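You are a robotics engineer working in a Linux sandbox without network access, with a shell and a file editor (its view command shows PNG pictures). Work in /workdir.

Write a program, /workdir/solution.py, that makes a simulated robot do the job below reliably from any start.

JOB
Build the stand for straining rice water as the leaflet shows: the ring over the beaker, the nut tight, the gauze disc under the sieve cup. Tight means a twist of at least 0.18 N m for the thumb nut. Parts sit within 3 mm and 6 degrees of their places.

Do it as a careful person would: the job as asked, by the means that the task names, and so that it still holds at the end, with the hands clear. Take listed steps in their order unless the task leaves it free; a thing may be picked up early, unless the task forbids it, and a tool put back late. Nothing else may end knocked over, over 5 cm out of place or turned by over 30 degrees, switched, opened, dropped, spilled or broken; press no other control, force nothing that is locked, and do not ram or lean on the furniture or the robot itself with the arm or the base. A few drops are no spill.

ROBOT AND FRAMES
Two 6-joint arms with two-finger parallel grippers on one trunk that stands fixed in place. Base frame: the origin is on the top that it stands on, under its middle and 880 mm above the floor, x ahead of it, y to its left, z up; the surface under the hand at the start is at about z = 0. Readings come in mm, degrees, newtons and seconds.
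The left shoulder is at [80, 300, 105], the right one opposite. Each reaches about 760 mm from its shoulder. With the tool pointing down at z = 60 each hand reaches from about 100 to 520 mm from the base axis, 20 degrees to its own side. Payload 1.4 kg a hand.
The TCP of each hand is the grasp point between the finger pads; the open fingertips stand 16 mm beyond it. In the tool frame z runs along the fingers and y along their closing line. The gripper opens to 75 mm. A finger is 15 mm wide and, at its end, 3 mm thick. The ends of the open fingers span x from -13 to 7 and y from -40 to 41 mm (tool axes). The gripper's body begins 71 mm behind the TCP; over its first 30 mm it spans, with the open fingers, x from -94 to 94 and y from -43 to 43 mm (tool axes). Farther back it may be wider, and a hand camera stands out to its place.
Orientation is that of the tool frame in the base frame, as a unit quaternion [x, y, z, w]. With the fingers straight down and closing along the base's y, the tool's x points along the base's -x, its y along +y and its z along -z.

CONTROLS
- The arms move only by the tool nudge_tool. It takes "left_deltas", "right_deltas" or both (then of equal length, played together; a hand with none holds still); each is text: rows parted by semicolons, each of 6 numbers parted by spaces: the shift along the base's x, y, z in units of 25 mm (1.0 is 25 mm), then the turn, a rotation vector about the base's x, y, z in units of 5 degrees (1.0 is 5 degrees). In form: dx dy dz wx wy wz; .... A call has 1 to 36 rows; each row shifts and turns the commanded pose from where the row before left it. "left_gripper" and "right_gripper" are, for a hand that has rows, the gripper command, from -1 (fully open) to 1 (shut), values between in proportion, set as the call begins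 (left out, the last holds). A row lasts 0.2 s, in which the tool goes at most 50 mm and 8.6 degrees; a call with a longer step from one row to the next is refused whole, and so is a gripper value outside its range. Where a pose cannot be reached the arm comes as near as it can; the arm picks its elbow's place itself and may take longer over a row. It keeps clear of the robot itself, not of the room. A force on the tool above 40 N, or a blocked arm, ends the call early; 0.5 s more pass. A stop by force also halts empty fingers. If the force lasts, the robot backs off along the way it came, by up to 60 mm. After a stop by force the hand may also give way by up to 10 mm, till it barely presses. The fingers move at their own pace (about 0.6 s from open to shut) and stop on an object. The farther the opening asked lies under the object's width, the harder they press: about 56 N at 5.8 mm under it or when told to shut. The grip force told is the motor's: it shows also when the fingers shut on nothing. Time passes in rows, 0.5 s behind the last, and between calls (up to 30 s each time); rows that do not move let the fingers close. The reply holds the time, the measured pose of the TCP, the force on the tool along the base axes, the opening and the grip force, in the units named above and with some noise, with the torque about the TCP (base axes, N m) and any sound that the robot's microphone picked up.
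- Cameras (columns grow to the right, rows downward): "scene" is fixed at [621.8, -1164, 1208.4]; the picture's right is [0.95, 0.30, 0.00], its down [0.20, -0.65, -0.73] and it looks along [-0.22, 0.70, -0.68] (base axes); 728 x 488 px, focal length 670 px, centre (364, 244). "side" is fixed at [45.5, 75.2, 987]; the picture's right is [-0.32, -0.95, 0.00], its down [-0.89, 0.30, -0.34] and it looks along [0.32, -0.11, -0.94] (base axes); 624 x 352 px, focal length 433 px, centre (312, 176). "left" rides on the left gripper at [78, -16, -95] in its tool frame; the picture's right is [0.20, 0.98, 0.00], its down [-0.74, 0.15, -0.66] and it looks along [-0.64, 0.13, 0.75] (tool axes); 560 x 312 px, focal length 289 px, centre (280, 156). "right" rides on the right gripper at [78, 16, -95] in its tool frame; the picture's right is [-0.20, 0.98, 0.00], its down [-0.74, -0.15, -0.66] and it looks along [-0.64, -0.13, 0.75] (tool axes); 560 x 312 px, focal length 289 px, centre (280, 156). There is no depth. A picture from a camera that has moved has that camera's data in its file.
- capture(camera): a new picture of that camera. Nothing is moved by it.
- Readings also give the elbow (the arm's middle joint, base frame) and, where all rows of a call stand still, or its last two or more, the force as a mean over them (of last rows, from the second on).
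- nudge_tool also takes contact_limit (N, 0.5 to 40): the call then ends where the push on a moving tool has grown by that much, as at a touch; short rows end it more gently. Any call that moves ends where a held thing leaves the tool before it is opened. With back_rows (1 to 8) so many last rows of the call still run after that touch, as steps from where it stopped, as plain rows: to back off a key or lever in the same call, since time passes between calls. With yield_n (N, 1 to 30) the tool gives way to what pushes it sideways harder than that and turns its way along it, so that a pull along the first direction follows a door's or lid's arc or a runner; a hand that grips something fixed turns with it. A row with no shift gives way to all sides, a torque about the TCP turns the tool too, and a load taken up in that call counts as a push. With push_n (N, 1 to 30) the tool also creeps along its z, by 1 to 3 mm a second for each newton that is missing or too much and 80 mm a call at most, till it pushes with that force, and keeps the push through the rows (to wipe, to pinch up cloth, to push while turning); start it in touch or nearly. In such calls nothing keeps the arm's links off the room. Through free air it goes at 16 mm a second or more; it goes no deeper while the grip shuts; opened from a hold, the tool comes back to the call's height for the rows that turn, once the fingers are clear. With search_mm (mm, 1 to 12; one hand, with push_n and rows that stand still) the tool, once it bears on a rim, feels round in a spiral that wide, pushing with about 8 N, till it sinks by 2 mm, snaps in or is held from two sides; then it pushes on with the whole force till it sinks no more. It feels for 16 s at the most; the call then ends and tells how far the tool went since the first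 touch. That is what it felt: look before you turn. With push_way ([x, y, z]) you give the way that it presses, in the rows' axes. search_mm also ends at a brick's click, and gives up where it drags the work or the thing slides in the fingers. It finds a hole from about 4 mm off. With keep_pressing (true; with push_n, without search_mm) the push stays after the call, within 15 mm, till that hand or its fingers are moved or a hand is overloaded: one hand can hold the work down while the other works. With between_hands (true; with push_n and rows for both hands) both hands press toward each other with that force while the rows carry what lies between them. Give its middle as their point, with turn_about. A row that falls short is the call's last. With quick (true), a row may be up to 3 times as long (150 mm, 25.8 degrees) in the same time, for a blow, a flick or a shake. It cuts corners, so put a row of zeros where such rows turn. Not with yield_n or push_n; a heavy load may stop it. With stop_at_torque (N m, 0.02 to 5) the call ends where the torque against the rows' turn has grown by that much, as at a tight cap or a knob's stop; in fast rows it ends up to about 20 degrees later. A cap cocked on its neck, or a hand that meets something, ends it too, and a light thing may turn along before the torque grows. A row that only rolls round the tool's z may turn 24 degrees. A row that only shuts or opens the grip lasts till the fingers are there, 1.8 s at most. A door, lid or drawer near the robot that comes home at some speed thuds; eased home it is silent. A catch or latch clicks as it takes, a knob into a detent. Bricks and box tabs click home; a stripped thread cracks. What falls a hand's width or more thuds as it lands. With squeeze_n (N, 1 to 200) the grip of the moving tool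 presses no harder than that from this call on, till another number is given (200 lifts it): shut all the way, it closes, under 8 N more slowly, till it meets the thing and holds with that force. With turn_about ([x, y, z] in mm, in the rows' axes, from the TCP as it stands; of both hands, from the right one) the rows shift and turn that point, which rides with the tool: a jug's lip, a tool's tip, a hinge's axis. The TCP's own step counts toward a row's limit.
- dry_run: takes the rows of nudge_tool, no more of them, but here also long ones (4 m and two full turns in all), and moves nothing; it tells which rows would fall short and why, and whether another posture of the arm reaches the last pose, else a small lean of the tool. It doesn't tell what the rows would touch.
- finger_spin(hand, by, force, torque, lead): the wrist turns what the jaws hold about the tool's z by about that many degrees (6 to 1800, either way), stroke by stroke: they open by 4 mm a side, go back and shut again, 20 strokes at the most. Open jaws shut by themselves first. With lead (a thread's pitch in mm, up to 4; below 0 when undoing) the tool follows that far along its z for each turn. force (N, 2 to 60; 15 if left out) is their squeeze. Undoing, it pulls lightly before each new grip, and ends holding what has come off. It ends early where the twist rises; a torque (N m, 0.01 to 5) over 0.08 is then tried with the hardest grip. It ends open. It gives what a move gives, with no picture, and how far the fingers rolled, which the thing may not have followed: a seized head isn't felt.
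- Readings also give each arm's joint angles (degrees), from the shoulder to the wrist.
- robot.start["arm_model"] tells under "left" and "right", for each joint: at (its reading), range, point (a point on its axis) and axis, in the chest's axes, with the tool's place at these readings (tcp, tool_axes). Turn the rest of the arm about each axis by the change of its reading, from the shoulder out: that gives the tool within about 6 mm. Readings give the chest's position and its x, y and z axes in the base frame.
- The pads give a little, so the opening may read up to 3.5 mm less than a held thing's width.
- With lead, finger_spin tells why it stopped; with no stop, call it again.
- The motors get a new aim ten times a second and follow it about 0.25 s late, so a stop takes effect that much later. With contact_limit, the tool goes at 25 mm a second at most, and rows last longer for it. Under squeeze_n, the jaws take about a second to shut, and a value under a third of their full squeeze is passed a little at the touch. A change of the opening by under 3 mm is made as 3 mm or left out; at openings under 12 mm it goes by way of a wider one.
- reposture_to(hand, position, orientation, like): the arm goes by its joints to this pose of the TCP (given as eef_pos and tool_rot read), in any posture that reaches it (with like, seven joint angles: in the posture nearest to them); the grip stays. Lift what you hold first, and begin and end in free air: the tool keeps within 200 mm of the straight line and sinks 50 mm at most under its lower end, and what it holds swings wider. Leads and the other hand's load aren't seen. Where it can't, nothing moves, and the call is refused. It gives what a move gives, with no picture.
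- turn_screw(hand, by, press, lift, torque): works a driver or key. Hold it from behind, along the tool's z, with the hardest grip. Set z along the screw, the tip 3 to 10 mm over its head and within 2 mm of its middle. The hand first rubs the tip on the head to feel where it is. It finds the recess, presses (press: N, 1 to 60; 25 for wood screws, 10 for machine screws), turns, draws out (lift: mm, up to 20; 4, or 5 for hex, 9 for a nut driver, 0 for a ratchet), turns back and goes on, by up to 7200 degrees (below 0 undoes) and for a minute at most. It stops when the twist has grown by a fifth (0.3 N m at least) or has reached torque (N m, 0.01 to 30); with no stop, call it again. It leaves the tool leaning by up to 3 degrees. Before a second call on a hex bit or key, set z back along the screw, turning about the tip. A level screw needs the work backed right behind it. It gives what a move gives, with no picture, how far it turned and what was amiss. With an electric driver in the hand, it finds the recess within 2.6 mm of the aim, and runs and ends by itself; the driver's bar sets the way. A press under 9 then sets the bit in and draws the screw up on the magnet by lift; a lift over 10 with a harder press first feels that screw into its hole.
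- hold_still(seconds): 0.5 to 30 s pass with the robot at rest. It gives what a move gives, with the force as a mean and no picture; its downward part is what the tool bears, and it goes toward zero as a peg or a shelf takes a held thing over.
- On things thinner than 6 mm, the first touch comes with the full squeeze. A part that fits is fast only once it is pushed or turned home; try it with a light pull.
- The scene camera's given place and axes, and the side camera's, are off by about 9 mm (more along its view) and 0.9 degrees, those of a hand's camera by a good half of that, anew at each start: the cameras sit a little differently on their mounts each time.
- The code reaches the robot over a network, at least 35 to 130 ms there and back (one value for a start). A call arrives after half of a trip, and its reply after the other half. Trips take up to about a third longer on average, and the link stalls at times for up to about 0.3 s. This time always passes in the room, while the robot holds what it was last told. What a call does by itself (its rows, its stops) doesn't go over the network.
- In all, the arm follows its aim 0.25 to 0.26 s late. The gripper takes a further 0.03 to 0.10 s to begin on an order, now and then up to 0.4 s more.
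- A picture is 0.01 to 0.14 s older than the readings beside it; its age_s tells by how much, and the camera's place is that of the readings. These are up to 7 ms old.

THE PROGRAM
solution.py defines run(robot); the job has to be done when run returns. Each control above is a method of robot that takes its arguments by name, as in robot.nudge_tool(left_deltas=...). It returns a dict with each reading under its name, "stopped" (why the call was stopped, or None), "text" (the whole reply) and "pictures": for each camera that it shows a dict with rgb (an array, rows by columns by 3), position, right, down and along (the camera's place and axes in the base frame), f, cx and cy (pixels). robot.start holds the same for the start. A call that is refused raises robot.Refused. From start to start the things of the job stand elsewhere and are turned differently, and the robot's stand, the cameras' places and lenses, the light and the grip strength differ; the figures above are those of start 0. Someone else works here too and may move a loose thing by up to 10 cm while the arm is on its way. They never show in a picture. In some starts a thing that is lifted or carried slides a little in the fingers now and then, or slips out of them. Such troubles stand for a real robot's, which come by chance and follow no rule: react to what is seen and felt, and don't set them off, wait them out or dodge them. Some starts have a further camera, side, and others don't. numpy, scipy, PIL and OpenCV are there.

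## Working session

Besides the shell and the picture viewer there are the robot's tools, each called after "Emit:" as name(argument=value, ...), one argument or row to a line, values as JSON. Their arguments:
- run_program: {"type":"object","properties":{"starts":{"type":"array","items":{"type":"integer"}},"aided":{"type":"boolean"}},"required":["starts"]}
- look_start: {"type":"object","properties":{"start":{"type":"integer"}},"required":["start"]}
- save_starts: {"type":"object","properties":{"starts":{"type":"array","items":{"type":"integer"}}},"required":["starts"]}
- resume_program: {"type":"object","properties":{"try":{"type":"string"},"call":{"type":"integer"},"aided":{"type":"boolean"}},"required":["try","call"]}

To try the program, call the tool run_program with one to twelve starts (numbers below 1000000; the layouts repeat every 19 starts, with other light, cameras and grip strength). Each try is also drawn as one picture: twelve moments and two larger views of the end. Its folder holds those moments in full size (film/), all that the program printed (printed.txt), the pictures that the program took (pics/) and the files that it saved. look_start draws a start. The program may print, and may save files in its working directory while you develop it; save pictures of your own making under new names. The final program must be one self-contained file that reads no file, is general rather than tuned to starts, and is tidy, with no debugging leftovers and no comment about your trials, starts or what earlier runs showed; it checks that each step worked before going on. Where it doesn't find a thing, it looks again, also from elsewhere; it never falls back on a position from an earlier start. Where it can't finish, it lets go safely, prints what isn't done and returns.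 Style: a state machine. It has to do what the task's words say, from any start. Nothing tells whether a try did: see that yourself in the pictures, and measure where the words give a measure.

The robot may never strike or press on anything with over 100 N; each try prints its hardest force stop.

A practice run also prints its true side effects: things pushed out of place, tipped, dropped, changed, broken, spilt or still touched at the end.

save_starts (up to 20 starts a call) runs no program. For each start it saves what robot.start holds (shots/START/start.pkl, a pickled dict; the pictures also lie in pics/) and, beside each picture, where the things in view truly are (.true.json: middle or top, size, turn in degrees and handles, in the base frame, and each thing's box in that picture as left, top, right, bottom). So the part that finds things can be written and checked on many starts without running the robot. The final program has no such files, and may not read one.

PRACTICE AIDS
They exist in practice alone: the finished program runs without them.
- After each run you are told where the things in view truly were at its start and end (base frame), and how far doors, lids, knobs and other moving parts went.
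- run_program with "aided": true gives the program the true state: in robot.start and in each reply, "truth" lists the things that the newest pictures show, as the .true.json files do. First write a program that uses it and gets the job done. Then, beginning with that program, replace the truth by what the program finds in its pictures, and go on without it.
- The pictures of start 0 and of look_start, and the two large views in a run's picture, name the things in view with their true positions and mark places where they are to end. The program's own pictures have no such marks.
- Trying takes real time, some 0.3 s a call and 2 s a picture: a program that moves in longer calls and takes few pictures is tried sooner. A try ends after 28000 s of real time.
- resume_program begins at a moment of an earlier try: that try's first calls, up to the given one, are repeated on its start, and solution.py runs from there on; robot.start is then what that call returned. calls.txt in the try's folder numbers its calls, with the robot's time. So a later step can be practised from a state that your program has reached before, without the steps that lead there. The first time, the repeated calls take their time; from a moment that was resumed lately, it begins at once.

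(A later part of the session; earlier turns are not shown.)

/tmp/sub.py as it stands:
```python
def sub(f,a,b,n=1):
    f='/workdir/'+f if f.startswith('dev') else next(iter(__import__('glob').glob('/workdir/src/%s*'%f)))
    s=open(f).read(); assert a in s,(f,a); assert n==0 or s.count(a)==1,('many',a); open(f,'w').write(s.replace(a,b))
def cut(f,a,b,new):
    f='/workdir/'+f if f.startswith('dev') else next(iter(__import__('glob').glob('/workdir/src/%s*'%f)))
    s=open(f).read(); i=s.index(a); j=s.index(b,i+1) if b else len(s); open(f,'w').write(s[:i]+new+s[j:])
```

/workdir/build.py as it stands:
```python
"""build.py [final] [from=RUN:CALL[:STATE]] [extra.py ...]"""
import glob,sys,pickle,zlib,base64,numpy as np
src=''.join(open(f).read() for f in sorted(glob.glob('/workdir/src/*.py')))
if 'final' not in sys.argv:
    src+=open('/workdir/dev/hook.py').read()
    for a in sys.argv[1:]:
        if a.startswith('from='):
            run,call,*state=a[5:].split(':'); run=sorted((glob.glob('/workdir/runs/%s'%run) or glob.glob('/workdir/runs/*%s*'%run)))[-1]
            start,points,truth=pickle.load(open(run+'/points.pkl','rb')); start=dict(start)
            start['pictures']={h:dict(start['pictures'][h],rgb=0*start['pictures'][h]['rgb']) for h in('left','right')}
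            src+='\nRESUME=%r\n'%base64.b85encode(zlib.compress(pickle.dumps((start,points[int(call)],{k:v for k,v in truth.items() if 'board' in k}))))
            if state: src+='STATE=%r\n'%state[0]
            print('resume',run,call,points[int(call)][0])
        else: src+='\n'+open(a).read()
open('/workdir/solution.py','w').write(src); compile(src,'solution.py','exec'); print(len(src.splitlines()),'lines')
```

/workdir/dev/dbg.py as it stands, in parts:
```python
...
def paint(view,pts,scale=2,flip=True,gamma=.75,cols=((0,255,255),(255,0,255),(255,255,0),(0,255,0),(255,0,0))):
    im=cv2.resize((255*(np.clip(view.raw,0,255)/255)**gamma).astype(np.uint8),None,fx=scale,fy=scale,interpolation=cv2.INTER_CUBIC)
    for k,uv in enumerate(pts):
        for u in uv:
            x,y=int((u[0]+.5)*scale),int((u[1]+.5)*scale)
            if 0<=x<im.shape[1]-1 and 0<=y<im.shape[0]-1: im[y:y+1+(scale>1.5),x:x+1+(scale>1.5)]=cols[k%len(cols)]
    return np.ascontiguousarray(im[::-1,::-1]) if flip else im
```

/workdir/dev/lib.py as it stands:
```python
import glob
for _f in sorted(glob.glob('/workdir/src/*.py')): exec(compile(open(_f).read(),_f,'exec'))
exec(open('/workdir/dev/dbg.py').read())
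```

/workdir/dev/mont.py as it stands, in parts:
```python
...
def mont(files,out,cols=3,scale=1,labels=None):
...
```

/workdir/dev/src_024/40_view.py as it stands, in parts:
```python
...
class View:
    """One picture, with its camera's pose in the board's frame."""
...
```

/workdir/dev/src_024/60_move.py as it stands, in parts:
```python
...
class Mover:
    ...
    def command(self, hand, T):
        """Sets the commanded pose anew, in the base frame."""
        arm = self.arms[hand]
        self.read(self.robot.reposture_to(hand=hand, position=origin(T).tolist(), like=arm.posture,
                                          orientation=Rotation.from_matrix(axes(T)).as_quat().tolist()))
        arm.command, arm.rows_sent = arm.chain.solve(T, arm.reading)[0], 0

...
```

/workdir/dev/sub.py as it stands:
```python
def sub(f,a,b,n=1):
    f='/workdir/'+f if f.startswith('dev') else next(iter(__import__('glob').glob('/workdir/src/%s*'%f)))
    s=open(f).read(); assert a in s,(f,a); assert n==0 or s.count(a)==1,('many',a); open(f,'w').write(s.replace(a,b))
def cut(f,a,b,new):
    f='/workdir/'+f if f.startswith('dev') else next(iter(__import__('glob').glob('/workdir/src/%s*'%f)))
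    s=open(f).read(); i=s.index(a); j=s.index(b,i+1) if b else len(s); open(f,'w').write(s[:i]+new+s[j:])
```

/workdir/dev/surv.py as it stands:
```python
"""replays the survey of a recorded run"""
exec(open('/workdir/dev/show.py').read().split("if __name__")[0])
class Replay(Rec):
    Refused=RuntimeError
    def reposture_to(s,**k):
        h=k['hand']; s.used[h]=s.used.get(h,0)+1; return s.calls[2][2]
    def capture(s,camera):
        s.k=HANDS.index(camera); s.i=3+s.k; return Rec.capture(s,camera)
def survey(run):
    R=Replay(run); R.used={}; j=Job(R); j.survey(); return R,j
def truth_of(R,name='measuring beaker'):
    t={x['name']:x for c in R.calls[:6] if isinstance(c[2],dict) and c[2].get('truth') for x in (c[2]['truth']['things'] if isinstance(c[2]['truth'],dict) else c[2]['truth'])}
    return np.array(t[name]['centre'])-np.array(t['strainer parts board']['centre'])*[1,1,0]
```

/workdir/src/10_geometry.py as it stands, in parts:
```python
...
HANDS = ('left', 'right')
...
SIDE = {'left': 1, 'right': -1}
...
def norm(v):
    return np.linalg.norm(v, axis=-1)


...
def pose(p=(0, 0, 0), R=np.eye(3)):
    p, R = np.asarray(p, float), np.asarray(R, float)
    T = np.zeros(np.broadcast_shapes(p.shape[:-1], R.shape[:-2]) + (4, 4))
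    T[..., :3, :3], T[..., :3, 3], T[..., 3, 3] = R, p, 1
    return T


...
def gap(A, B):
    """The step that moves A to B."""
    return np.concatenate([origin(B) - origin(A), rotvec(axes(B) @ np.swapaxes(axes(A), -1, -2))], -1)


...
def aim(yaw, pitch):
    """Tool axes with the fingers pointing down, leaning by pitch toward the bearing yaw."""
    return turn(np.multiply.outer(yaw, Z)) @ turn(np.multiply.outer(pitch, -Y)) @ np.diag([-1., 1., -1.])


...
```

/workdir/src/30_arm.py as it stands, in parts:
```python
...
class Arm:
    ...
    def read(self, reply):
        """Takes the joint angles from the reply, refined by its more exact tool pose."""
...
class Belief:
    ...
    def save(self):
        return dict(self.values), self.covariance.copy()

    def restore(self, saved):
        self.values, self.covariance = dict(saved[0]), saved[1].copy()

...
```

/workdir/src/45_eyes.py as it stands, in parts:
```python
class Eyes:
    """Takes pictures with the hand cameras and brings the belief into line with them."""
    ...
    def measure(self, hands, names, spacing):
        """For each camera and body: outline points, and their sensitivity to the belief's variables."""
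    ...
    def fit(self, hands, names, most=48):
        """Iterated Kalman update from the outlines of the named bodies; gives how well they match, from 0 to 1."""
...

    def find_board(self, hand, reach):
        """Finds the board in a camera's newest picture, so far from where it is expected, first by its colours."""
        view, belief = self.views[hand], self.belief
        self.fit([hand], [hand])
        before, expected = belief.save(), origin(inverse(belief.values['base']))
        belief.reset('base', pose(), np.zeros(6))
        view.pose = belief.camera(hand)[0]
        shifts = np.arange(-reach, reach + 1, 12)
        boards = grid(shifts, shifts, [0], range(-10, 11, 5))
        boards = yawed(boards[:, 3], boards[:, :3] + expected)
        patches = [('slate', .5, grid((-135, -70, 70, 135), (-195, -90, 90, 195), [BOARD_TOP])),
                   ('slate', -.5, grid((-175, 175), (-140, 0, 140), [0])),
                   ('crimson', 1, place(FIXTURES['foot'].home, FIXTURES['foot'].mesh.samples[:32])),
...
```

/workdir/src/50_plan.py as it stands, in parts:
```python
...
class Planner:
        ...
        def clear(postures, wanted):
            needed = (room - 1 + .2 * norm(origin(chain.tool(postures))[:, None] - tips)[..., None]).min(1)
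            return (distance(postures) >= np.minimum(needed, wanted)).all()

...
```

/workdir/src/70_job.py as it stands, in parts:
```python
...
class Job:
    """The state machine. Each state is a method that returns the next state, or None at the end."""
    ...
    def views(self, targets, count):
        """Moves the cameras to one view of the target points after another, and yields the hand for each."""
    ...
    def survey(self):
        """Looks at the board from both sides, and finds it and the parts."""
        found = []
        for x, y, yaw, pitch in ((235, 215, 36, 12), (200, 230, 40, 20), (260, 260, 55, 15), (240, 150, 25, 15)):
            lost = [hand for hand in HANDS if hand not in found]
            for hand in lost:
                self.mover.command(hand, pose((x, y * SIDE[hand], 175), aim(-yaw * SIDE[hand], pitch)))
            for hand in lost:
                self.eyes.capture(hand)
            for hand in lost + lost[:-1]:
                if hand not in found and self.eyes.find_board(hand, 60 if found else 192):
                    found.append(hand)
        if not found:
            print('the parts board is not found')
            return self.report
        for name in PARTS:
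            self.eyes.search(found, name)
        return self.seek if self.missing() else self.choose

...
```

```bash
cd /workdir; cat dev/hook.py; cat dev/survall.py; head -12 runs/025_start30/calls.txt | cut -c1-200; ls runs/025_start30/pics | head
```

```text
# ======================= development hook (not part of the final program)
import pickle, time, traceback, copy
np.set_printoptions(precision=1, suppress=True, linewidth=220)
LOG = open('log.txt', 'w')
TRUTH, SNAPS, JOB, RATES = {}, [], [], []
TNAME = {'post': 'square post', 'cone': 'filter cone', 'lid': 'sieve lid', 'nut': 'thumb nut', 'disc': 'gauze disc', 'ring': 'ring arm', 'cup': 'sieve cup', 'beaker': 'measuring beaker', 'foot': 'stand foot'}
class Recorder:
    def __init__(self, robot):
        self.robot, self.start, self.Refused, self.calls, self.shots = robot, robot.start, robot.Refused, [], 0
        self.calls.append(('start', {}, robot.start)); self.truth(robot.start)
    def truth(self, r):
        t = r.get('truth')
        if t:
            for x in (t['things'] if isinstance(t, dict) else t): TRUTH[x['name']] = dict(x, call=len(self.calls))
    def __getattr__(self, name):
        def call(**kw):
            try: r = getattr(self.robot, name)(**kw)
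            except self.Refused as e:
                self.calls.append((name, kw, str(e))); say('REFUSED', name, str(e)[:200]); raise
            slim = dict(r); slim['pictures'] = {k: {a: b for a, b in v.items() if a != 'rgb'} for k, v in (r.get('pictures') or {}).items()}
            self.shots += len(slim['pictures']); self.truth(r)
            self.calls.append((name, kw, slim))
            if r.get('stopped'): say('STOPPED', r['stopped'])
            for line in r.get('text', '').splitlines():
                if 'sound' in line or 'heard' in line: say('SOUND', line)
            return r
        return call
def say(*a):
    print('%3d' % (len(JOB[0].robot.calls) - 1), *a, file=LOG); LOG.flush()
def wrap_method(cls, name, after, before=None):
    if not hasattr(cls, name): return
    old = getattr(cls, name)
    def new(self, *a, **k):
        if before: before(self, *a, **k)
        n = len(JOB[0].robot.calls); out = old(self, *a, **k); after(self, out, len(JOB[0].robot.calls) - n, *a, **k); return out
    new.__name__ = name; setattr(cls, name, new)
def p6(T): return np.r_[origin(T), rotvec(axes(T))]
POINTS = {}
def checkpoint(j):
    skip = ('robot', 'arms', 'belief', 'eyes', 'planner', 'mover', 'views', 'chain', 'plan', 'random')
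    d = {k: {a: b for a, b in vars(o).items() if a not in skip} for k, o in dict(job=j, belief=j.belief, eyes=j.eyes, **j.arms).items()}
    d['belief']['covariance'] = d['belief']['covariance'].astype(np.float32)
    if j.plan: d['plan'] = dict(vars(j.plan), grip=next((n, i) for n in PARTS for i, g in enumerate(PARTS[n].grips) if g is j.plan.grip))
    return pickle.dumps(d)
def resume(j, data):
    d = pickle.loads(data); d['belief']['covariance'] = d['belief']['covariance'].astype(float)
    for k, o in dict(job=j, belief=j.belief, eyes=j.eyes, **j.arms).items(): vars(o).update(d[k])
    if 'plan' in d: n, i = d['plan']['grip']; j.plan = Plan(**dict(d['plan'], grip=PARTS[n].grips[i]))
    for h in HANDS: j.eyes.views[h] = View(j.robot.start['pictures'][h])
def state_hook(name):
    old = getattr(Job, name)
    def new(self):
        POINTS[len(self.robot.calls) - 1] = (name, checkpoint(self))
        say('==', name, [self.name], 't=%s' % next((c[2]['t'] for c in self.robot.calls[::-1] if isinstance(c[2], dict) and 't' in c[2]), 0)); return old(self)
    new.__name__ = name; setattr(Job, name, new)
for _n in 'centre survey choose seek approach grasp lift carry align insert release check recover screw stroke tighten finish set_down review give_up advance withdraw abandon report'.split():
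    if hasattr(Job, _n): state_hook(_n)
def versus(name):
    t, b = TRUTH.get(TNAME.get(name)), TRUTH.get('strainer parts board'); j = JOB[0]
    if not t or not b or name not in j.belief or t['call'] < len(j.robot.calls) - 3: return ''
    T = j.belief.pose(name); c = np.array(t['centre']) - np.array(b['centre']) * [1, 1, 0]
    return 'TRUE %s t%s y%s err %s t%.0f' % (c, t['tilt'], t['yaw'], place(T, THINGS[name].mesh.centre) - c, tilt(T))
def snap(self, hands, focus=None, *a, **k):
    j = JOB[0]; b = self.belief
    SNAPS.append(dict(call=len(j.robot.calls), shot=j.robot.shots, hands=list(hands), focus=focus, args=(a, k), saved=b.save(), holders=dict(b.holders), seen_at=dict(b.seen_at),
                      arms={h: {k: copy.copy(v) for k, v in vars(a).items() if k != 'chain'} for h, a in self.arms.items()},
                      eyes={k: copy.copy(v) for k, v in vars(self).items() if k not in ('robot', 'arms', 'belief', 'views')}))
def after_look(self, out, n, hands, focus=None, *a, **k):
    j = JOB[0]; s = ''; SNAPS[-1]['after'] = self.belief.save(); SNAPS[-1]['truth'] = copy.deepcopy(TRUTH)
    if focus and focus in self.belief:
        if focus in self.belief.holders and j.plan and j.todo and focus == j.name:
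            s = 'misfit %s slip %s' % (j.misfit(), gap(inverse(j.plan.hold), self.belief.values[focus]))
        else: s = 'at %s' % p6(self.belief.pose(focus))
    say('look', ''.join(h[0] for h in hands), focus, out, s, versus(focus), '|', ' '.join(RATES)); RATES.clear()
wrap_method(Eyes, 'look', after_look, snap)
def after_fit(self, out, n, hands, names, *a, **k): RATES.append('%s=%.2f' % (names[0][:4] if len(names) == 1 else 'fix', out))
wrap_method(Eyes, 'fit', after_fit)
def after_rate(self, out, n, hands, name, *a, **k): RATES[-1] += '(%.1f)' % out
wrap_method(Eyes, 'rate', after_rate)
def after_search(self, out, n, hands, name, *a, **k):
    say('search', name, out, p6(self.belief.pose(name)) if name in self.belief else '', versus(name), '|', ' '.join(RATES[-6:])); RATES.clear()
wrap_method(Eyes, 'search', after_search)
def after_trim(self, out, n, hand, goal, key, tol, *a, **k):
    T = self.belief.pose(hand); say('trim', out, n, np.r_[place(T, key) - place(goal, key), gap(goal, T)[3:]])
wrap_method(Mover, 'trim', after_trim)
def after_line(self, out, n, hand, goal, *a, **k): say('line', hand[0], 'off', gap(goal, self.belief.pose(hand)), 'F', self.arms[hand].wrench[:3], 'w', self.arms[hand].width)
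wrap_method(Mover, 'line', after_line)
def after_swing(self, out, n, hand, centre, angle, *a, **k):
    arm = self.arms[hand]
    with np.printoptions(precision=2): say('swing %.0f to %.1f' % (angle, bearing(self.belief.pose(hand))), 'tcp', place(self.belief.pose(hand), (0, 0, 11)) - centre, 'F', arm.wrench[:3].round(1), 'T', arm.wrench[3:], 'lag', arm.command - arm.reading, 'w', arm.width)
wrap_method(Mover, 'swing', after_swing)
def after_push(self, out, n, hand, *a, **k):
    j = JOB[0]; say('dip/press', a[1:], j.misfit() if j.name in self.belief else '')
wrap_method(Mover, 'dip', after_push); wrap_method(Mover, 'press', after_push)
def after_jaws(self, out, n, hand, *a, **k): say('jaws', hand[0], a, self.arms[hand].width)
wrap_method(Mover, 'jaws', after_jaws)
def after_plan(self, p, n, name, seat, *a, **k):
    g = seat @ yawed(p.spin) if p.stop is None else p.stop
    say('plan', p.hand, 'pitch %.0f bearing %.0f > %.0f' % (tilt(p.hold @ pose(R=np.diag([-1, 1, -1.]))), bearing(self.belief.pose(name) @ p.hold), bearing(g @ p.hold)), '' if p.stop is None else 'STOP %s' % p6(p.stop))
wrap_method(Planner, 'plan', after_plan)
def after_route(self, out, n, hand, goal, *a, **k): say('route', hand[0], len(out), 'to', origin(self.tools(hand, goal)).round(), goal.round())
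wrap_method(Planner, 'route', after_route)
def run(robot):
    rec = Recorder(robot); t0 = time.process_time(); state = None
    if 'RESUME' in globals():
        import base64, zlib
        rec.start, (state, data), TRUTH0 = pickle.loads(zlib.decompress(base64.b85decode(RESUME))); rec.calls[0] = ('start', {}, rec.start); TRUTH.update(TRUTH0)
    job = Job(rec); JOB[:] = [job]
    try:
        if state: resume(job, data); job.mover.read(robot.start) if 't' in robot.start else None
        if 'setup' in globals(): setup(job)
        job.run(getattr(job, globals().get('STATE', state)) if state else job.survey)
    except Exception:
        print(traceback.format_exc()[-1200:])
    finally:
        print('calls', len(rec.calls), 'pictures', rec.shots, 'cpu %.0f' % (time.process_time() - t0))
        pickle.dump((rec.calls, SNAPS), open('calls.pkl', 'wb')); pickle.dump((rec.start, POINTS, TRUTH), open('points.pkl', 'wb')); LOG.close()

_adv = Job.advance
def advance(self):
    say('DONE', self.name, self.faults(self.name), versus(self.name)); return _adv(self)
Job.advance = advance
exec(open('/workdir/dev/surv.py').read())
np.set_printoptions(precision=0,suppress=True,linewidth=200)
TN={'post': 'square post', 'cone': 'filter cone', 'lid': 'sieve lid', 'nut': 'thumb nut', 'disc': 'gauze disc', 'ring': 'ring arm', 'cup': 'sieve cup', 'beaker': 'measuring beaker'}
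for run in sum((sorted(glob.glob('/workdir/runs/%s_*'%a)) for a in sys.argv[1:]),[]):
    R,j=survey(run); out=[]
    for n in PARTS:
        try: t=truth_of(R,TN[n])
        except KeyError: continue
        if n not in j.belief: out.append(n+' missing'); continue
        e=place(j.belief.pose(n),PARTS[n].mesh.centre)-t
        if norm(e)>4: out.append('%s %s'%(n,e))
    B=inverse(j.belief.values["base"]); print(os.path.basename(run),R.used,origin(B),"%.1f"%rotvec(axes(B))[2],out)
1 1.3 s reposture_to
2 2.5 s reposture_to
3 2.5 s capture
4 2.6 s capture
5 9.0 s reposture_to
6 9.1 s capture
7 33.0 s nudge_tool
8 37.0 s nudge_tool
9 37.0 s capture
10 38.7 s reposture_to
11 44.6 s nudge_tool
12 44.6 s capture
000_left.json
000_left.png
000_right.json
000_right.png
000_scene.json
000_scene.png
000_side.json
000_side.png
003_left.json
003_left.png
```

```bash
cd /workdir; cat dev/show.py; cat dev/sv.py
```

```text
"""show.py RUN [redo] [zoom=name] CALL...: overlays of the looks that ended at these calls; redo runs the look anew with the present code"""
import sys,os
exec(open('/workdir/dev/lib.py').read())
from PIL import Image
def find(run):
    return run if os.path.isdir(run) else sorted((glob.glob('/workdir/runs/%s'%run) or glob.glob('/workdir/runs/*%s*'%run)))[-1]
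class Rec:
    def __init__(s,run):
        s.run=find(run); s.calls,s.snaps=pickle.load(open(s.run+'/calls.pkl','rb')); s.start=s.calls[0][2]
        s.pics=sorted([f for f in glob.glob(s.run+'/pics/*.png') if '/000_' not in f],key=lambda f:int(os.path.basename(f).split('_')[0]))
    def capture(s,camera):
        r=dict(s.calls[s.i][2]); r['pictures']={camera:dict(r['pictures'][camera],rgb=np.array(Image.open(s.pics[s.k]).convert('RGB')))}; s.i+=1; s.k+=1
        return r
    def at(s,call):
        return min(s.snaps,key=lambda n:abs(n['call']+len(n['hands'])-1-call))
    def job(s,n,redo=False):
        j=Job(s); s.i,s.k=n['call'],n['shot']
        for h in HANDS: vars(j.arms[h]).update(n['arms'][h])
        vars(j.eyes).update({k:__import__('copy').deepcopy(v) for k,v in n['eyes'].items()}); j.belief.holders=dict(n['holders']); j.belief.seen_at=dict(n['seen_at']); j.belief.restore(n['saved'])
        if redo: j.out=j.eyes.look(n['hands'],n['focus'],*n['args'][0],**n['args'][1])
        else:
            for h in n['hands']: j.eyes.capture(h)
            j.belief.restore(n.get('after',n['saved']))
        return j
def overlay(j,h,zoom=None,size=420,dots=True):
    names=[n for n in THINGS if n in j.belief]+list(HANDS); v=j.eyes.views[h]
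    pts=[t[1][0] for t in j.eyes.measure([h],names,4 if zoom is None else 3)] if dots else []
    if zoom is None: return paint(v,pts,1.25)
    v.pose=j.belief.camera(h)[0]; px=v.pixels(place(j.belief.pose(zoom),THINGS[zoom].mesh.corners)); px=np.clip(px,0,v.size)
    c=(px.min(0)+px.max(0))/2; r=max(np.ptp(px,axis=0).max()/2+14,36); k=size/(2*r)
    im=cv2.warpAffine((255*(np.clip(v.raw,0,255)/255)**.75).astype(np.uint8),np.array([[k,0,-(c[0]-r)*k],[0,k,-(c[1]-r)*k]]),(size,size),flags=cv2.INTER_CUBIC)
    cols=((0,255,255),(255,0,255),(255,255,0),(0,255,0),(255,0,0))
    for i,uv in enumerate(pts):
        for x,y in ((uv-c+r)*k).astype(int):
            if 0<=x<size-1 and 0<=y<size-1: im[y:y+2,x:x+2]=cols[i%5]
    return np.ascontiguousarray(im[::-1,::-1])
if __name__=='__main__':
    A=sys.argv[1:]; R=Rec(A[0]); zoom=next((a[5:] for a in A if a.startswith('zoom=')),None); ims,labs=[],[]
    for c in [a for a in A[1:] if a.rstrip('lr').isdigit()]:
        n=R.at(int(c.rstrip('lr'))); j=R.job(n,'redo' in A)
        for h in n['hands']:
            if c[-1] in 'lr' and c[-1]!=h[0]: continue
            ims.append(overlay(j,h,zoom,dots='plain' not in A)); labs.append('%s %s %s'%(c,h,n['focus']))
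    mont(ims,'/workdir/v/a.png',min(len(ims),4 if zoom else 2),1,labs)
exec(open('/workdir/dev/surv.py').read())
np.set_printoptions(precision=1,suppress=True,linewidth=200)
old=Eyes.fit
def fit(s,h,n,*a):
    r=old(s,h,n,*a)
    if n[0] not in PARTS: 
        b=s.belief; B=inverse(b.values['base']); print(h,n[0],'%.2f'%r,origin(B),rotvec(axes(B)),b.values['left','offset'],b.values['right','offset'])
    return r
Eyes.fit=fit
R,j=survey(sys.argv[1])
mont([overlay(j,h) for h in HANDS],'/workdir/v/a.png',2,1,list(HANDS))
```

```bash
cd /workdir; export OMP_NUM_THREADS=1 OPENBLAS_NUM_THREADS=1; cat dev/surv.py; python3 dev/sv.py 025_start30 | head -60
```

```text
"""replays the survey of a recorded run"""
exec(open('/workdir/dev/show.py').read().split("if __name__")[0])
class Replay(Rec):
    Refused=RuntimeError
    def reposture_to(s,**k):
        h=k['hand']; s.used[h]=s.used.get(h,0)+1; return s.calls[2][2]
    def capture(s,camera):
        s.k=HANDS.index(camera); s.i=3+s.k; return Rec.capture(s,camera)
def survey(run):
    R=Replay(run); R.used={}; j=Job(R); j.survey(); return R,j
def truth_of(R,name='measuring beaker'):
    t={x['name']:x for c in R.calls[:6] if isinstance(c[2],dict) and c[2].get('truth') for x in (c[2]['truth']['things'] if isinstance(c[2]['truth'],dict) else c[2]['truth'])}
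    return np.array(t[name]['centre'])-np.array(t['strainer parts board']['centre'])*[1,1,0]
['left'] left 0.50 [360.  -0.  -0.] [0. 0. 0.] [0. 0. 0. 0. 0. 0.] [0. 0. 0. 0. 0. 0.]
['left'] board 0.53 [397.9 123.2  -0.2] [-0.  -0.   8.5] [-0.5  0.6  0.3  1.5  3.2  5.5] [ 0.  0. -0. -0.  0.  0.]
['left'] board 0.53 [397.9 123.4  -0.2] [-0.  -0.   8.5] [-0.5  0.6  0.2  1.5  3.3  5.5] [-0. -0.  0. -0. -0.  0.]
['left'] board 0.53 [374.   94.2   0. ] [ 0.   0.  -2.6] [ 0.4  0.   0.6  1.7  1.8 -4.4] [ 0. -0. -0.  0. -0. -0.]
['left'] board 0.53 [374.   94.1   0. ] [ 0.   0.  -2.6] [ 0.4  0.   0.6  1.7  1.8 -4.4] [-0.  0. -0.  0. -0. -0.]
['left'] board 0.53 [397.6 119.5  -0.3] [-0.  -0.   7.2] [-0.6  0.9  0.1  1.3  3.1  4.1] [ 0.  0. -0. -0. -0.  0.]
['left'] board 0.53 [397.5 119.6  -0.3] [-0.  -0.   7.2] [-0.6  0.9  0.1  1.3  3.1  4.1] [ 0.  0. -0. -0.  0. -0.]
['left'] board 0.36 [396.5  96.9  -0.1] [-0.  -0.   7.9] [-0.1  0.6  0.2  0.7  0.7  2.6] [ 0.  0. -0. -0.  0.  0.]
['left'] board 0.36 [396.8  97.8  -0.1] [-0. -0.  8.] [-0.1  0.6  0.2  0.7  0.9  2.8] [ 0. -0. -0.  0. -0. -0.]
['left'] board 0.14 [400.1  27.2   0.4] [ 0.  -0.   7.9] [ 0.1  0.   0.9 -0.1 -0.1  0.2] [-0. -0.  0. -0.  0.  0.]
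['left'] board 0.14 [400.4  26.9   0.5] [ 0.  -0.   7.9] [ 0.1  0.   1.  -0.2 -0.1  0.2] [ 0. -0.  0. -0.  0. -0.]
['left'] board 0.13 [387.6   7.9  -0.3] [-0.   0.  -2.2] [ 0.4 -0.  -0.2  1.5  0.9 -2.3] [ 0. -0. -0.  0. -0. -0.]
['left'] board 0.13 [387.1   8.   -0.3] [-0.   0.  -2.1] [ 0.4 -0.  -0.2  1.6  0.9 -2.3] [ 0. -0.  0. -0. -0.  0.]
['left'] board 0.47 [381.6 100.8  -0. ] [-0.  -0.   0.5] [ 0.2  0.2  0.5  1.4  2.2 -1.6] [ 0.  0.  0.  0. -0.  0.]
['right'] right 0.19 [381.6 100.8  -0. ] [-0.  -0.   0.5] [ 0.2  0.2  0.5  1.4  2.2 -1.6] [ 0.  0. -0.  0.  0.  0.]
['right'] board 0.35 [395.9 102.    0.5] [-0.   0.  -0.2] [ 0.2  0.2  0.5  1.4  2.2 -1.6] [ 0.3 -0.1  0.7 -1.5  1.3 -1.3]
['right'] board 0.31 [395.8 102.9   0.6] [-0.   0.  -0.2] [ 0.2  0.2  0.5  1.4  2.2 -1.6] [ 0.3 -0.1  0.8 -1.6  1.2 -1.4]
['right'] board 0.17 [394.8 102.2   0.2] [  0.    0.  -10.9] [ 0.2  0.2  0.5  1.4  2.2 -1.6] [ 0.3  0.   0.4 -0.1 -1.1  0.2]
['right'] board 0.16 [395.9 101.4   0.2] [  0.    0.  -10.8] [ 0.2  0.2  0.5  1.4  2.2 -1.6] [ 0.3  0.   0.5 -0.2 -1.   0.2]
['right'] board 0.08 [380.1 188.7  -0. ] [ 0.   0.  -7.5] [ 0.2  0.2  0.5  1.4  2.2 -1.6] [-0.2  0.1  0.5  1.6  1.2  0.4]
['right'] board 0.08 [380.2 189.   -0. ] [ 0.   0.  -7.5] [ 0.2  0.2  0.5  1.4  2.2 -1.6] [-0.2  0.1  0.4  1.6  1.3  0.4]
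['right'] board 0.26 [410.5  99.5   0.3] [ 0.   0.  -3.7] [ 0.2  0.2  0.5  1.4  2.2 -1.6] [ 0.2 -0.1  0.4 -1.1  1.2  1. ]
['right'] board 0.31 [410.9  99.5   0.4] [ 0.   0.  -3.7] [ 0.2  0.2  0.5  1.4  2.2 -1.6] [ 0.2 -0.1  0.4 -1.1  1.2  1.1]
['right'] board 0.31 [395.5 103.6   0.5] [-0.   0.  -0.2] [ 0.2  0.2  0.5  1.4  2.2 -1.6] [ 0.2 -0.   0.7 -1.5  1.1 -1.5]
['right'] board 0.31 [395.7 103.7   0.6] [-0.  -0.  -0.2] [ 0.2  0.2  0.5  1.4  2.2 -1.6] [ 0.2 -0.   0.7 -1.6  1.1 -1.5]
['right'] board 0.32 [413.8  94.3   0.5] [-0.   0.  -3.5] [ 0.2  0.2  0.5  1.4  2.2 -1.6] [-0.1  0.1  0.6 -1.6  1.7  1.2]
['right'] board 0.32 [414.1  94.3   0.5] [-0.  -0.  -3.4] [ 0.2  0.2  0.5  1.4  2.2 -1.6] [-0.1  0.1  0.6 -1.7  1.7  1.3]
['right'] right 0.20 [381.6 100.8  -0. ] [-0.  -0.   0.5] [ 0.2  0.2  0.5  1.4  2.2 -1.6] [-0. -0.  0.  0. -0. -0.]
['right'] board 0.35 [388.4 104.9   1.5] [-0.  -0.   2.6] [ 0.2  0.2  0.5  1.4  2.2 -1.6] [ 0.5  0.2  2.  -4.1  1.  -3.4]
['right'] board 0.35 [388.7 105.4   1.6] [-0.  -0.   2.6] [ 0.2  0.2  0.5  1.4  2.2 -1.6] [ 0.5  0.2  2.1 -4.4  0.9 -3.4]
['right'] board 0.33 [405.6 103.4   0.1] [ 0.   0.  -0.7] [ 0.2  0.2  0.5  1.4  2.2 -1.6] [ 0.  -0.   0.  -1.1  1.4 -0.5]
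['right'] board 0.32 [405.7 103.4   0.2] [ 0.   0.  -0.7] [ 0.2  0.2  0.5  1.4  2.2 -1.6] [ 0.  -0.   0.  -1.1  1.4 -0.5]
['right'] board 0.34 [404.4  97.    1.5] [-0.  -0.  -0.3] [ 0.2  0.2  0.5  1.4  2.2 -1.6] [ 0.2  0.3  1.9 -4.2  1.6 -1. ]
['right'] board 0.35 [404.8  97.4   1.6] [-0.  -0.  -0.2] [ 0.2  0.2  0.5  1.4  2.2 -1.6] [ 0.2  0.3  2.1 -4.5  1.5 -1.1]
['right'] board 0.31 [392.9 109.7   0.2] [-0.  -0.   1.9] [ 0.2  0.2  0.5  1.4  2.2 -1.6] [ 0.3  0.   0.1 -1.3  1.1 -2.4]
['right'] board 0.31 [392.6 110.1   0.2] [-0.  -0.   1.9] [ 0.2  0.2  0.5  1.4  2.2 -1.6] [ 0.3  0.   0.1 -1.3  1.1 -2.5]
['right'] board 0.31 [391.9 110.5   0.2] [0.  0.  1.9] [ 0.2  0.2  0.5  1.4  2.2 -1.6] [ 0.4 -0.   0.1 -1.1  1.1 -2.4]
['right'] board 0.31 [391.8 110.6   0.2] [0.  0.  1.9] [ 0.2  0.2  0.5  1.4  2.2 -1.6] [ 0.4 -0.   0.1 -1.1  1.  -2.4]
['right'] board 0.16 [385.1 100.3  -0.1] [0.  0.  8.8] [ 0.2  0.2  0.5  1.4  2.2 -1.6] [ 0.2 -0.3 -0.4 -0.4  3.  -3. ]
['right'] board 0.14 [385.2 100.2  -0.1] [0.  0.  8.8] [ 0.2  0.2  0.5  1.4  2.2 -1.6] [ 0.2 -0.3 -0.5 -0.4  3.  -3. ]
['right'] right 0.20 [381.6 100.8  -0. ] [-0.  -0.   0.5] [ 0.2  0.2  0.5  1.4  2.2 -1.6] [-0. -0.  0.  0.  0. -0.]
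['right'] board 0.28 [389.3 104.7   0.6] [-0.   0.   3.3] [ 0.2  0.2  0.5  1.4  2.2 -1.6] [ 0.4 -0.1  0.7 -1.9  1.6 -2.8]
['right'] board 0.27 [389.5 104.8   0.6] [-0.   0.   3.3] [ 0.2  0.2  0.5  1.4  2.2 -1.6] [ 0.4 -0.1  0.8 -2.   1.6 -2.8]
['right'] board 0.30 [401.4 102.3   0.5] [-0.  -0.  -1.1] [ 0.2  0.2  0.5  1.4  2.2 -1.6] [ 0.   0.2  0.5 -1.7  1.2 -0.5]
['right'] board 0.31 [401.6 102.3   0.5] [-0. -0. -1.] [ 0.2  0.2  0.5  1.4  2.2 -1.6] [ 0.   0.2  0.6 -1.8  1.2 -0.5]
['right'] board 0.28 [381.1 107.1   0.4] [-0.  -0.   5.1] [ 0.2  0.2  0.5  1.4  2.2 -1.6] [ 0.4  0.1  0.4 -1.6  1.5 -4.3]
['right'] board 0.26 [381.1 107.5   0.5] [-0.  -0.   5.1] [ 0.2  0.2  0.5  1.4  2.2 -1.6] [ 0.4  0.1  0.5 -1.8  1.5 -4.3]
['right'] board 0.31 [401.1 105.    0.2] [-0.  0. -0.] [ 0.2  0.2  0.5  1.4  2.2 -1.6] [ 0.1 -0.1  0.1 -0.9  1.3 -1. ]
['right'] board 0.32 [401.2 105.1   0.2] [-0.  0. -0.] [ 0.2  0.2  0.5  1.4  2.2 -1.6] [ 0.1 -0.1  0.1 -1.   1.3 -1. ]
['right'] board 0.28 [380.  114.4   0.8] [-0. -0.  5.] [ 0.2  0.2  0.5  1.4  2.2 -1.6] [ 0.6  0.1  0.9 -2.5  0.7 -4.4]
['right'] board 0.28 [379.9 115.    0.8] [-0. -0.  5.] [ 0.2  0.2  0.5  1.4  2.2 -1.6] [ 0.6  0.1  1.  -2.6  0.7 -4.5]
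['right'] board 0.20 [384.5 103.4  -0.3] [0.  0.  7.7] [ 0.2  0.2  0.5  1.4  2.2 -1.6] [ 0.3 -0.4 -0.7  0.   2.8 -4.3]
['right'] board 0.20 [383.9 103.4  -0.3] [0.  0.  7.6] [ 0.2  0.2  0.5  1.4  2.2 -1.6] [ 0.3 -0.4 -0.7  0.1  2.8 -4.4]
['right'] right 0.20 [381.6 100.8  -0. ] [-0.  -0.   0.5] [ 0.2  0.2  0.5  1.4  2.2 -1.6] [-0. -0.  0.  0. -0.  0.]
['right'] board 0.31 [381.6 110.2   0.5] [-0.  -0.   2.3] [ 0.2  0.2  0.5  1.4  2.2 -1.6] [ 0.4 -0.   0.6 -1.6  0.8 -3.5]
['right'] board 0.31 [381.8 110.4   0.5] [-0.  -0.   2.4] [ 0.2  0.2  0.5  1.4  2.2 -1.6] [ 0.4 -0.   0.7 -1.7  0.8 -3.5]
['right'] board 0.31 [402.3 100.7   0.5] [-0.  -0.  -1.1] [ 0.2  0.2  0.5  1.4  2.2 -1.6] [ 0.   0.2  0.5 -1.8  1.5 -0.6]
['right'] board 0.31 [402.4 100.8   0.5] [-0.  -0.  -1.1] [ 0.2  0.2  0.5  1.4  2.2 -1.6] [ 0.   0.2  0.6 -1.8  1.5 -0.6]
['right'] board 0.24 [384.1 107.4  -0. ] [0.  0.  5.6] [ 0.2  0.2  0.5  1.4  2.2 -1.6] [ 0.4 -0.1 -0.2 -0.8  2.1 -4.1]
['right'] board 0.23 [383.4 107.3   0. ] [0.  0.  5.5] [ 0.2  0.2  0.5  1.4  2.2 -1.6] [ 0.4 -0.1 -0.2 -0.8  2.  -4.2]
```

```bash
cd /workdir; export OMP_NUM_THREADS=1 OPENBLAS_NUM_THREADS=1; cat > dev/fing.py <<'E'
exec(open('/workdir/dev/surv.py').read())
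np.set_printoptions(precision=1,suppress=True,linewidth=200)
R=Replay(sys.argv[1]); R.used={}; ims=[]
for h in HANDS:
  for src in ('start','survey'):
    j=Job(R); m0=j.belief.values[h,'mount']
    if src=='start': j.eyes.views[h]=View(R.start['pictures'][h])
    else: j.eyes.capture(h)
    a=paint(j.eyes.views[h],[t[1][0] for t in j.eyes.measure([h],[h],4)],1)
    r=j.eyes.fit([h],[h]); print(h,src,'%.2f'%r,gap(m0,j.belief.values[h,'mount']))
    ims+=[a,paint(j.eyes.views[h],[t[1][0] for t in j.eyes.measure([h],[h],4)],1)]
mont(ims,'/workdir/v/a.png',2,1,['']*len(ims))
E
python3 dev/fing.py 025_start30
```

```text
left start 0.48 [-2.7  1.   6.3  0.2  0.2 -0.2]
left survey 0.50 [-2.5  0.7  6.8  0.2  0.1 -0.4]
right start 0.40 [ 2.7 -0.9  9.9 -0.5  0.5 -0. ]
right survey 0.20 [-5.7 -0.2 -1.5  0.1 -0.1 -0.2]
```

View /workdir/v/a.png

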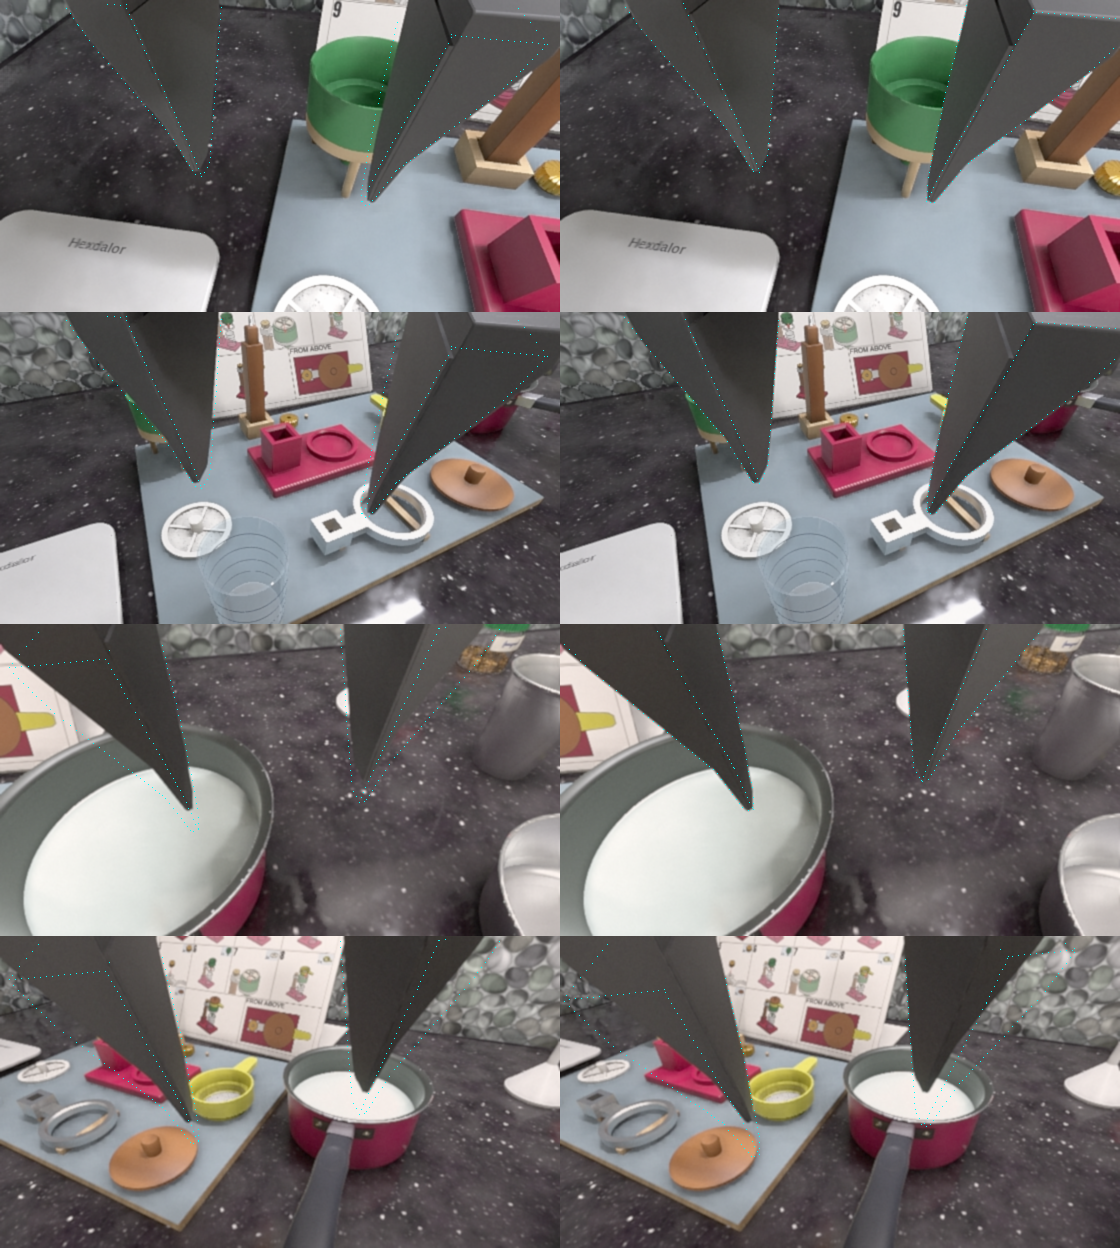

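```bash
cd /workdir; export OMP_NUM_THREADS=1 OPENBLAS_NUM_THREADS=1; cat > /tmp/e.py <<'E'
exec(open('/workdir/dev/sub.py').read())
sub('45','''    def find_board(self, hand, reach):
        """Finds the board in a camera's newest picture, so far from where it is expected, first by its colours."""
        view, belief = self.views[hand], self.belief
        self.fit([hand], [hand])
''','''    def find_fingers(self, hand):
        """Finds how a camera sits on its hand, from the open fingers in its first and in its newest picture."""
        belief, views = self.belief, [View(self.robot.start['pictures'][hand]), self.views[hand]]
        before, fits = belief.save(), []
        for shift, order in itertools.product([0 * Z, 6 * X, -6 * X, 7 * Z, -7 * Z], (views[::-1], views)):
            belief.restore(before)
            belief.values[hand, 'mount'] = pose(shift) @ belief.values[hand, 'mount']
            match = -norm(shift) / 300
            for view in order:
                self.views[hand] = view
                match += self.fit([hand], [hand])
            fits.append((match, belief.save()))
        belief.restore(max(fits, key=lambda fit: fit[0])[1])

    def find_board(self, hand, reach):
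        """Finds the board in a camera's newest picture, so far from where it is expected, first by its colours."""
        view, belief = self.views[hand], self.belief
''')
sub('70','''        found = []
        for x, y, yaw, pitch in ((235, 215, 36, 12), (200, 230, 40, 20), (260, 260, 55, 15), (240, 150, 25, 15)):
            lost = [hand for hand in HANDS if hand not in found]
            for hand in lost:
                self.mover.command(hand, pose((x, y * SIDE[hand], 175), aim(-yaw * SIDE[hand], pitch)))
            for hand in lost:
                self.eyes.capture(hand)
''','''        found, stations = [], ((235, 215, 36, 12), (200, 230, 40, 20), (260, 260, 55, 15), (240, 150, 25, 15))
        for attempt, (x, y, yaw, pitch) in enumerate(stations):
            lost = [hand for hand in HANDS if hand not in found]
            for hand in lost:
                self.mover.command(hand, pose((x, y * SIDE[hand], 175), aim(-yaw * SIDE[hand], pitch)))
            for hand in lost:
                self.eyes.capture(hand)
                if not attempt:
                    self.eyes.find_fingers(hand)
''')
E
python3 /tmp/e.py; sed -n 1,40p src/10_geometry.py | grep -n "X\b\|Z\b" | head -5; cat dev/lib.py | head -30
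cat > dev/fing2.py <<'E'
exec(open('/workdir/dev/surv.py').read())
np.set_printoptions(precision=1,suppress=True,linewidth=200)
import time
old=Eyes.fit; M=[]
def fit(s,*a): M.append(old(s,*a)); return M[-1]
Eyes.fit=fit
for run in sum((sorted(glob.glob('/workdir/runs/%s_*'%a)) for a in sys.argv[1:]),[]):
    try: R=Replay(run)
    except Exception as e: continue
    if len(R.calls)<5 or R.calls[3][0]!='capture' or R.calls[4][0]!='capture': continue
    R.used={}; j=Job(R)
    for h in HANDS:
        m0=j.belief.values[h,'mount']; j.eyes.capture(h); M.clear(); t=time.time(); j.eyes.find_fingers(h)
        print(os.path.basename(run),h[0],gap(m0,j.belief.values[h,'mount']),(100*np.reshape(M,(-1,2)).sum(1)).round().astype(int),'%.1fs'%(time.time()-t))
E
python3 build.py; python3 dev/fing2.py 025 024 023 022 021
```

```text
20:X, Y, Z = np.eye(3)
import glob
for _f in sorted(glob.glob('/workdir/src/*.py')): exec(compile(open(_f).read(),_f,'exec'))
exec(open('/workdir/dev/dbg.py').read())
2270 lines
025_start19 l [ 5.3 -1.5 -0.8  0.2  0.2 -0.1] [87 89 88 89 88 88 88 89 88 88] 0.7s
025_start19 r [-3.4 -7.3 -0.9 -0.3  0.1  0.3] [84 84 84 84 84 84 86 83 84 85] 0.7s
025_start23 l [-1.2 -2.2 -6.9 -0.1 -0.5  0.2] [61 65 61 65 60 65 26 28 60 65] 0.7s
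025_start23 r [-5.8 -2.3  9.2 -0.2  0.2 -0. ] [87 92 42 42 87 88 88 92 32 30] 0.7s
025_start24 l [10.7 -4.7 -4.6  0.3  0.5  0.2] [78 78 78 78 25 22 49 51 79 78] 0.6s
025_start24 r [-6.4 -5.   8.1 -0.8 -0.3  0.3] [87 84 36 81 87 83 89 88 50 48] 0.6s
025_start27 l [ 3.8 -3.8 -3.7  0.2 -0.   0.4] [74 73 74 74 73 73 51 53 73 73] 0.6s
025_start27 r [ 2.   0.8 -7.  -0.5  0.1  0.1] [87 88 86 87 82 85 52 62 86 88] 0.6s
025_start29 l [ 3.1 -1.  -2.2  0.3  0.3 -0.1] [73 72 74 72 72 71 72 72 73 72] 0.6s
025_start29 r [-2.7  3.1  8.1 -0.3  0.1 -0.4] [91 90 91 49 91 91 91 91 46 33] 0.6s
025_start30 l [-2.7  0.8  6.4  0.2  0.2 -0.3] [96 97 96 95 97 98 96 98 95 54] 0.7s
025_start30 r [ 2.5 -0.9 10.  -0.5  0.6  0. ] [36 82 42 84 35 36 84 83 27 31] 0.7s
024_start11 l [ 8.5 -0.6 -2.3  0.2 -0.2  0.2] [100 105 104 104  99 104 103 104 103 105] 0.6s
024_start11 r [  2.8  -3.3 -10.   -0.2   0.1  -0.2] [86 86 85 85 80 79 50 53 85 85] 0.6s
024_start3 l [-4.  -6.1 -4.9  0.6 -0.3 -0. ] [49 53 20 19 50 52 24 18 51 52] 0.6s
024_start3 r [ 5.5  5.2 -6.2  0.1 -0.   0. ] [71 75 76 75 49 74 46 38 76 75] 0.6s
024_start4 l [ 1.  -1.   1.6  0.4 -0.2 -0.2] [81 82 82 83 80 80 82 83 81 81] 0.6s
024_start4 r [ 2.   0.5 -2.6 -0.4  0.2  0.5] [92 92 93 91 92 93 93 92 92 91] 0.5s
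024_start5 l [-4.4  3.5 -0.1  0.4 -0.3  0.1] [98 98 97 98 98 98 98 98 97 97] 0.6s
024_start5 r [-0.2  1.6 -9.6 -0.1  0.1  0.1] [81 87 82 85 82 88 56 48 88 87] 0.5s
024_start7 l [ 8.5  1.6 -9.5  0.1  0.1 -0. ] [87 81 88 89 54 55 55 54 86 87] 0.6s
024_start7 r [-0.6  2.2 -4.5 -0.5 -0.   0.3] [72 72 72 72 72 72 69 52 73 72] 0.6s
024_start9 l [-5.6  0.8  2.7  0.3  0.6  0.5] [71 72 70 71 72 70 72 70 72 47] 0.6s
024_start9 r [ 3.2  3.2  0.1 -0.1  0.3  0.2] [79 77 79 78 79 79 79 77 78 77] 0.6s
023_start16 l [ 2.4 -3.8 -7.5  0.6  0.   0.3] [68 69 69 69 68 68 47 29 68 69] 0.6s
023_start16 r [ 3.2  4.5  2.2 -0.1  0.3 -0.3] [101  99 101  99 101  99 101  98 101 101] 0.5s
023_start18 l [ 3.1 -4.2 -8.7  0.3  0.   0.2] [67 64 67 67 46 31 34 23 66 67] 0.6s
023_start18 r [ 4.5 -0.4 -8.1  0.1 -0.3  0.4] [89 94 95 94 88 90 51 52 95 95] 0.6s
023_start2 l [ 1.3 -0.2  0.9  0.6  0.  -0. ] [101 100 100 101 100  99 101 101 101 100] 0.6s
023_start2 r [-7.2 -3.4 -6.7  0.3  0.2 -0.1] [87 84 24 31 87 85 81 84 87 84] 0.6s
023_start4 l [ 0.9 -1.1  1.6  0.4 -0.2 -0.2] [80 81 81 83 79 81 79 81 80 81] 0.6s
023_start4 r [ 2.1  0.7 -2.5 -0.4  0.1  0.5] [93 92 93 92 94 93 93 92 92 92] 0.6s
021_start1 l [-2.3 -1.2  1.2  0.5 -0.7  0.5] [69 69 68 69 69 69 69 70 69 69] 0.6s
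021_start1 r [-6.5 -4.1 -2.8 -0.2 -0.3  0.3] [90 88 90 89 91 89 84 86 90 89] 0.5s
021_start18 l [ 3.3 -4.2 -8.7  0.3 -0.   0.2] [65 64 66 67 45 32 35 23 66 67] 0.5s
021_start18 r [ 4.4 -0.3 -8.3  0.1 -0.2  0.4] [96 89 96 94 53 90 51 53 96 95] 0.5s
021_start2 l [ 1.3 -0.1  0.9  0.6  0.   0. ] [102 101 101 101 100 100 101 101 101 100] 0.6s
021_start2 r [-7.2 -3.4 -6.7  0.3  0.2 -0.1] [84 85 23 31 87 86 83 84 86 85] 0.6s
021_start4 l [ 1.  -1.   1.6  0.4 -0.2 -0.1] [81 82 82 83 80 81 82 83 81 82] 0.6s
021_start4 r [ 2.1  0.5 -2.6 -0.4  0.2  0.5] [92 92 93 91 92 93 94 92 92 93] 0.6s
```

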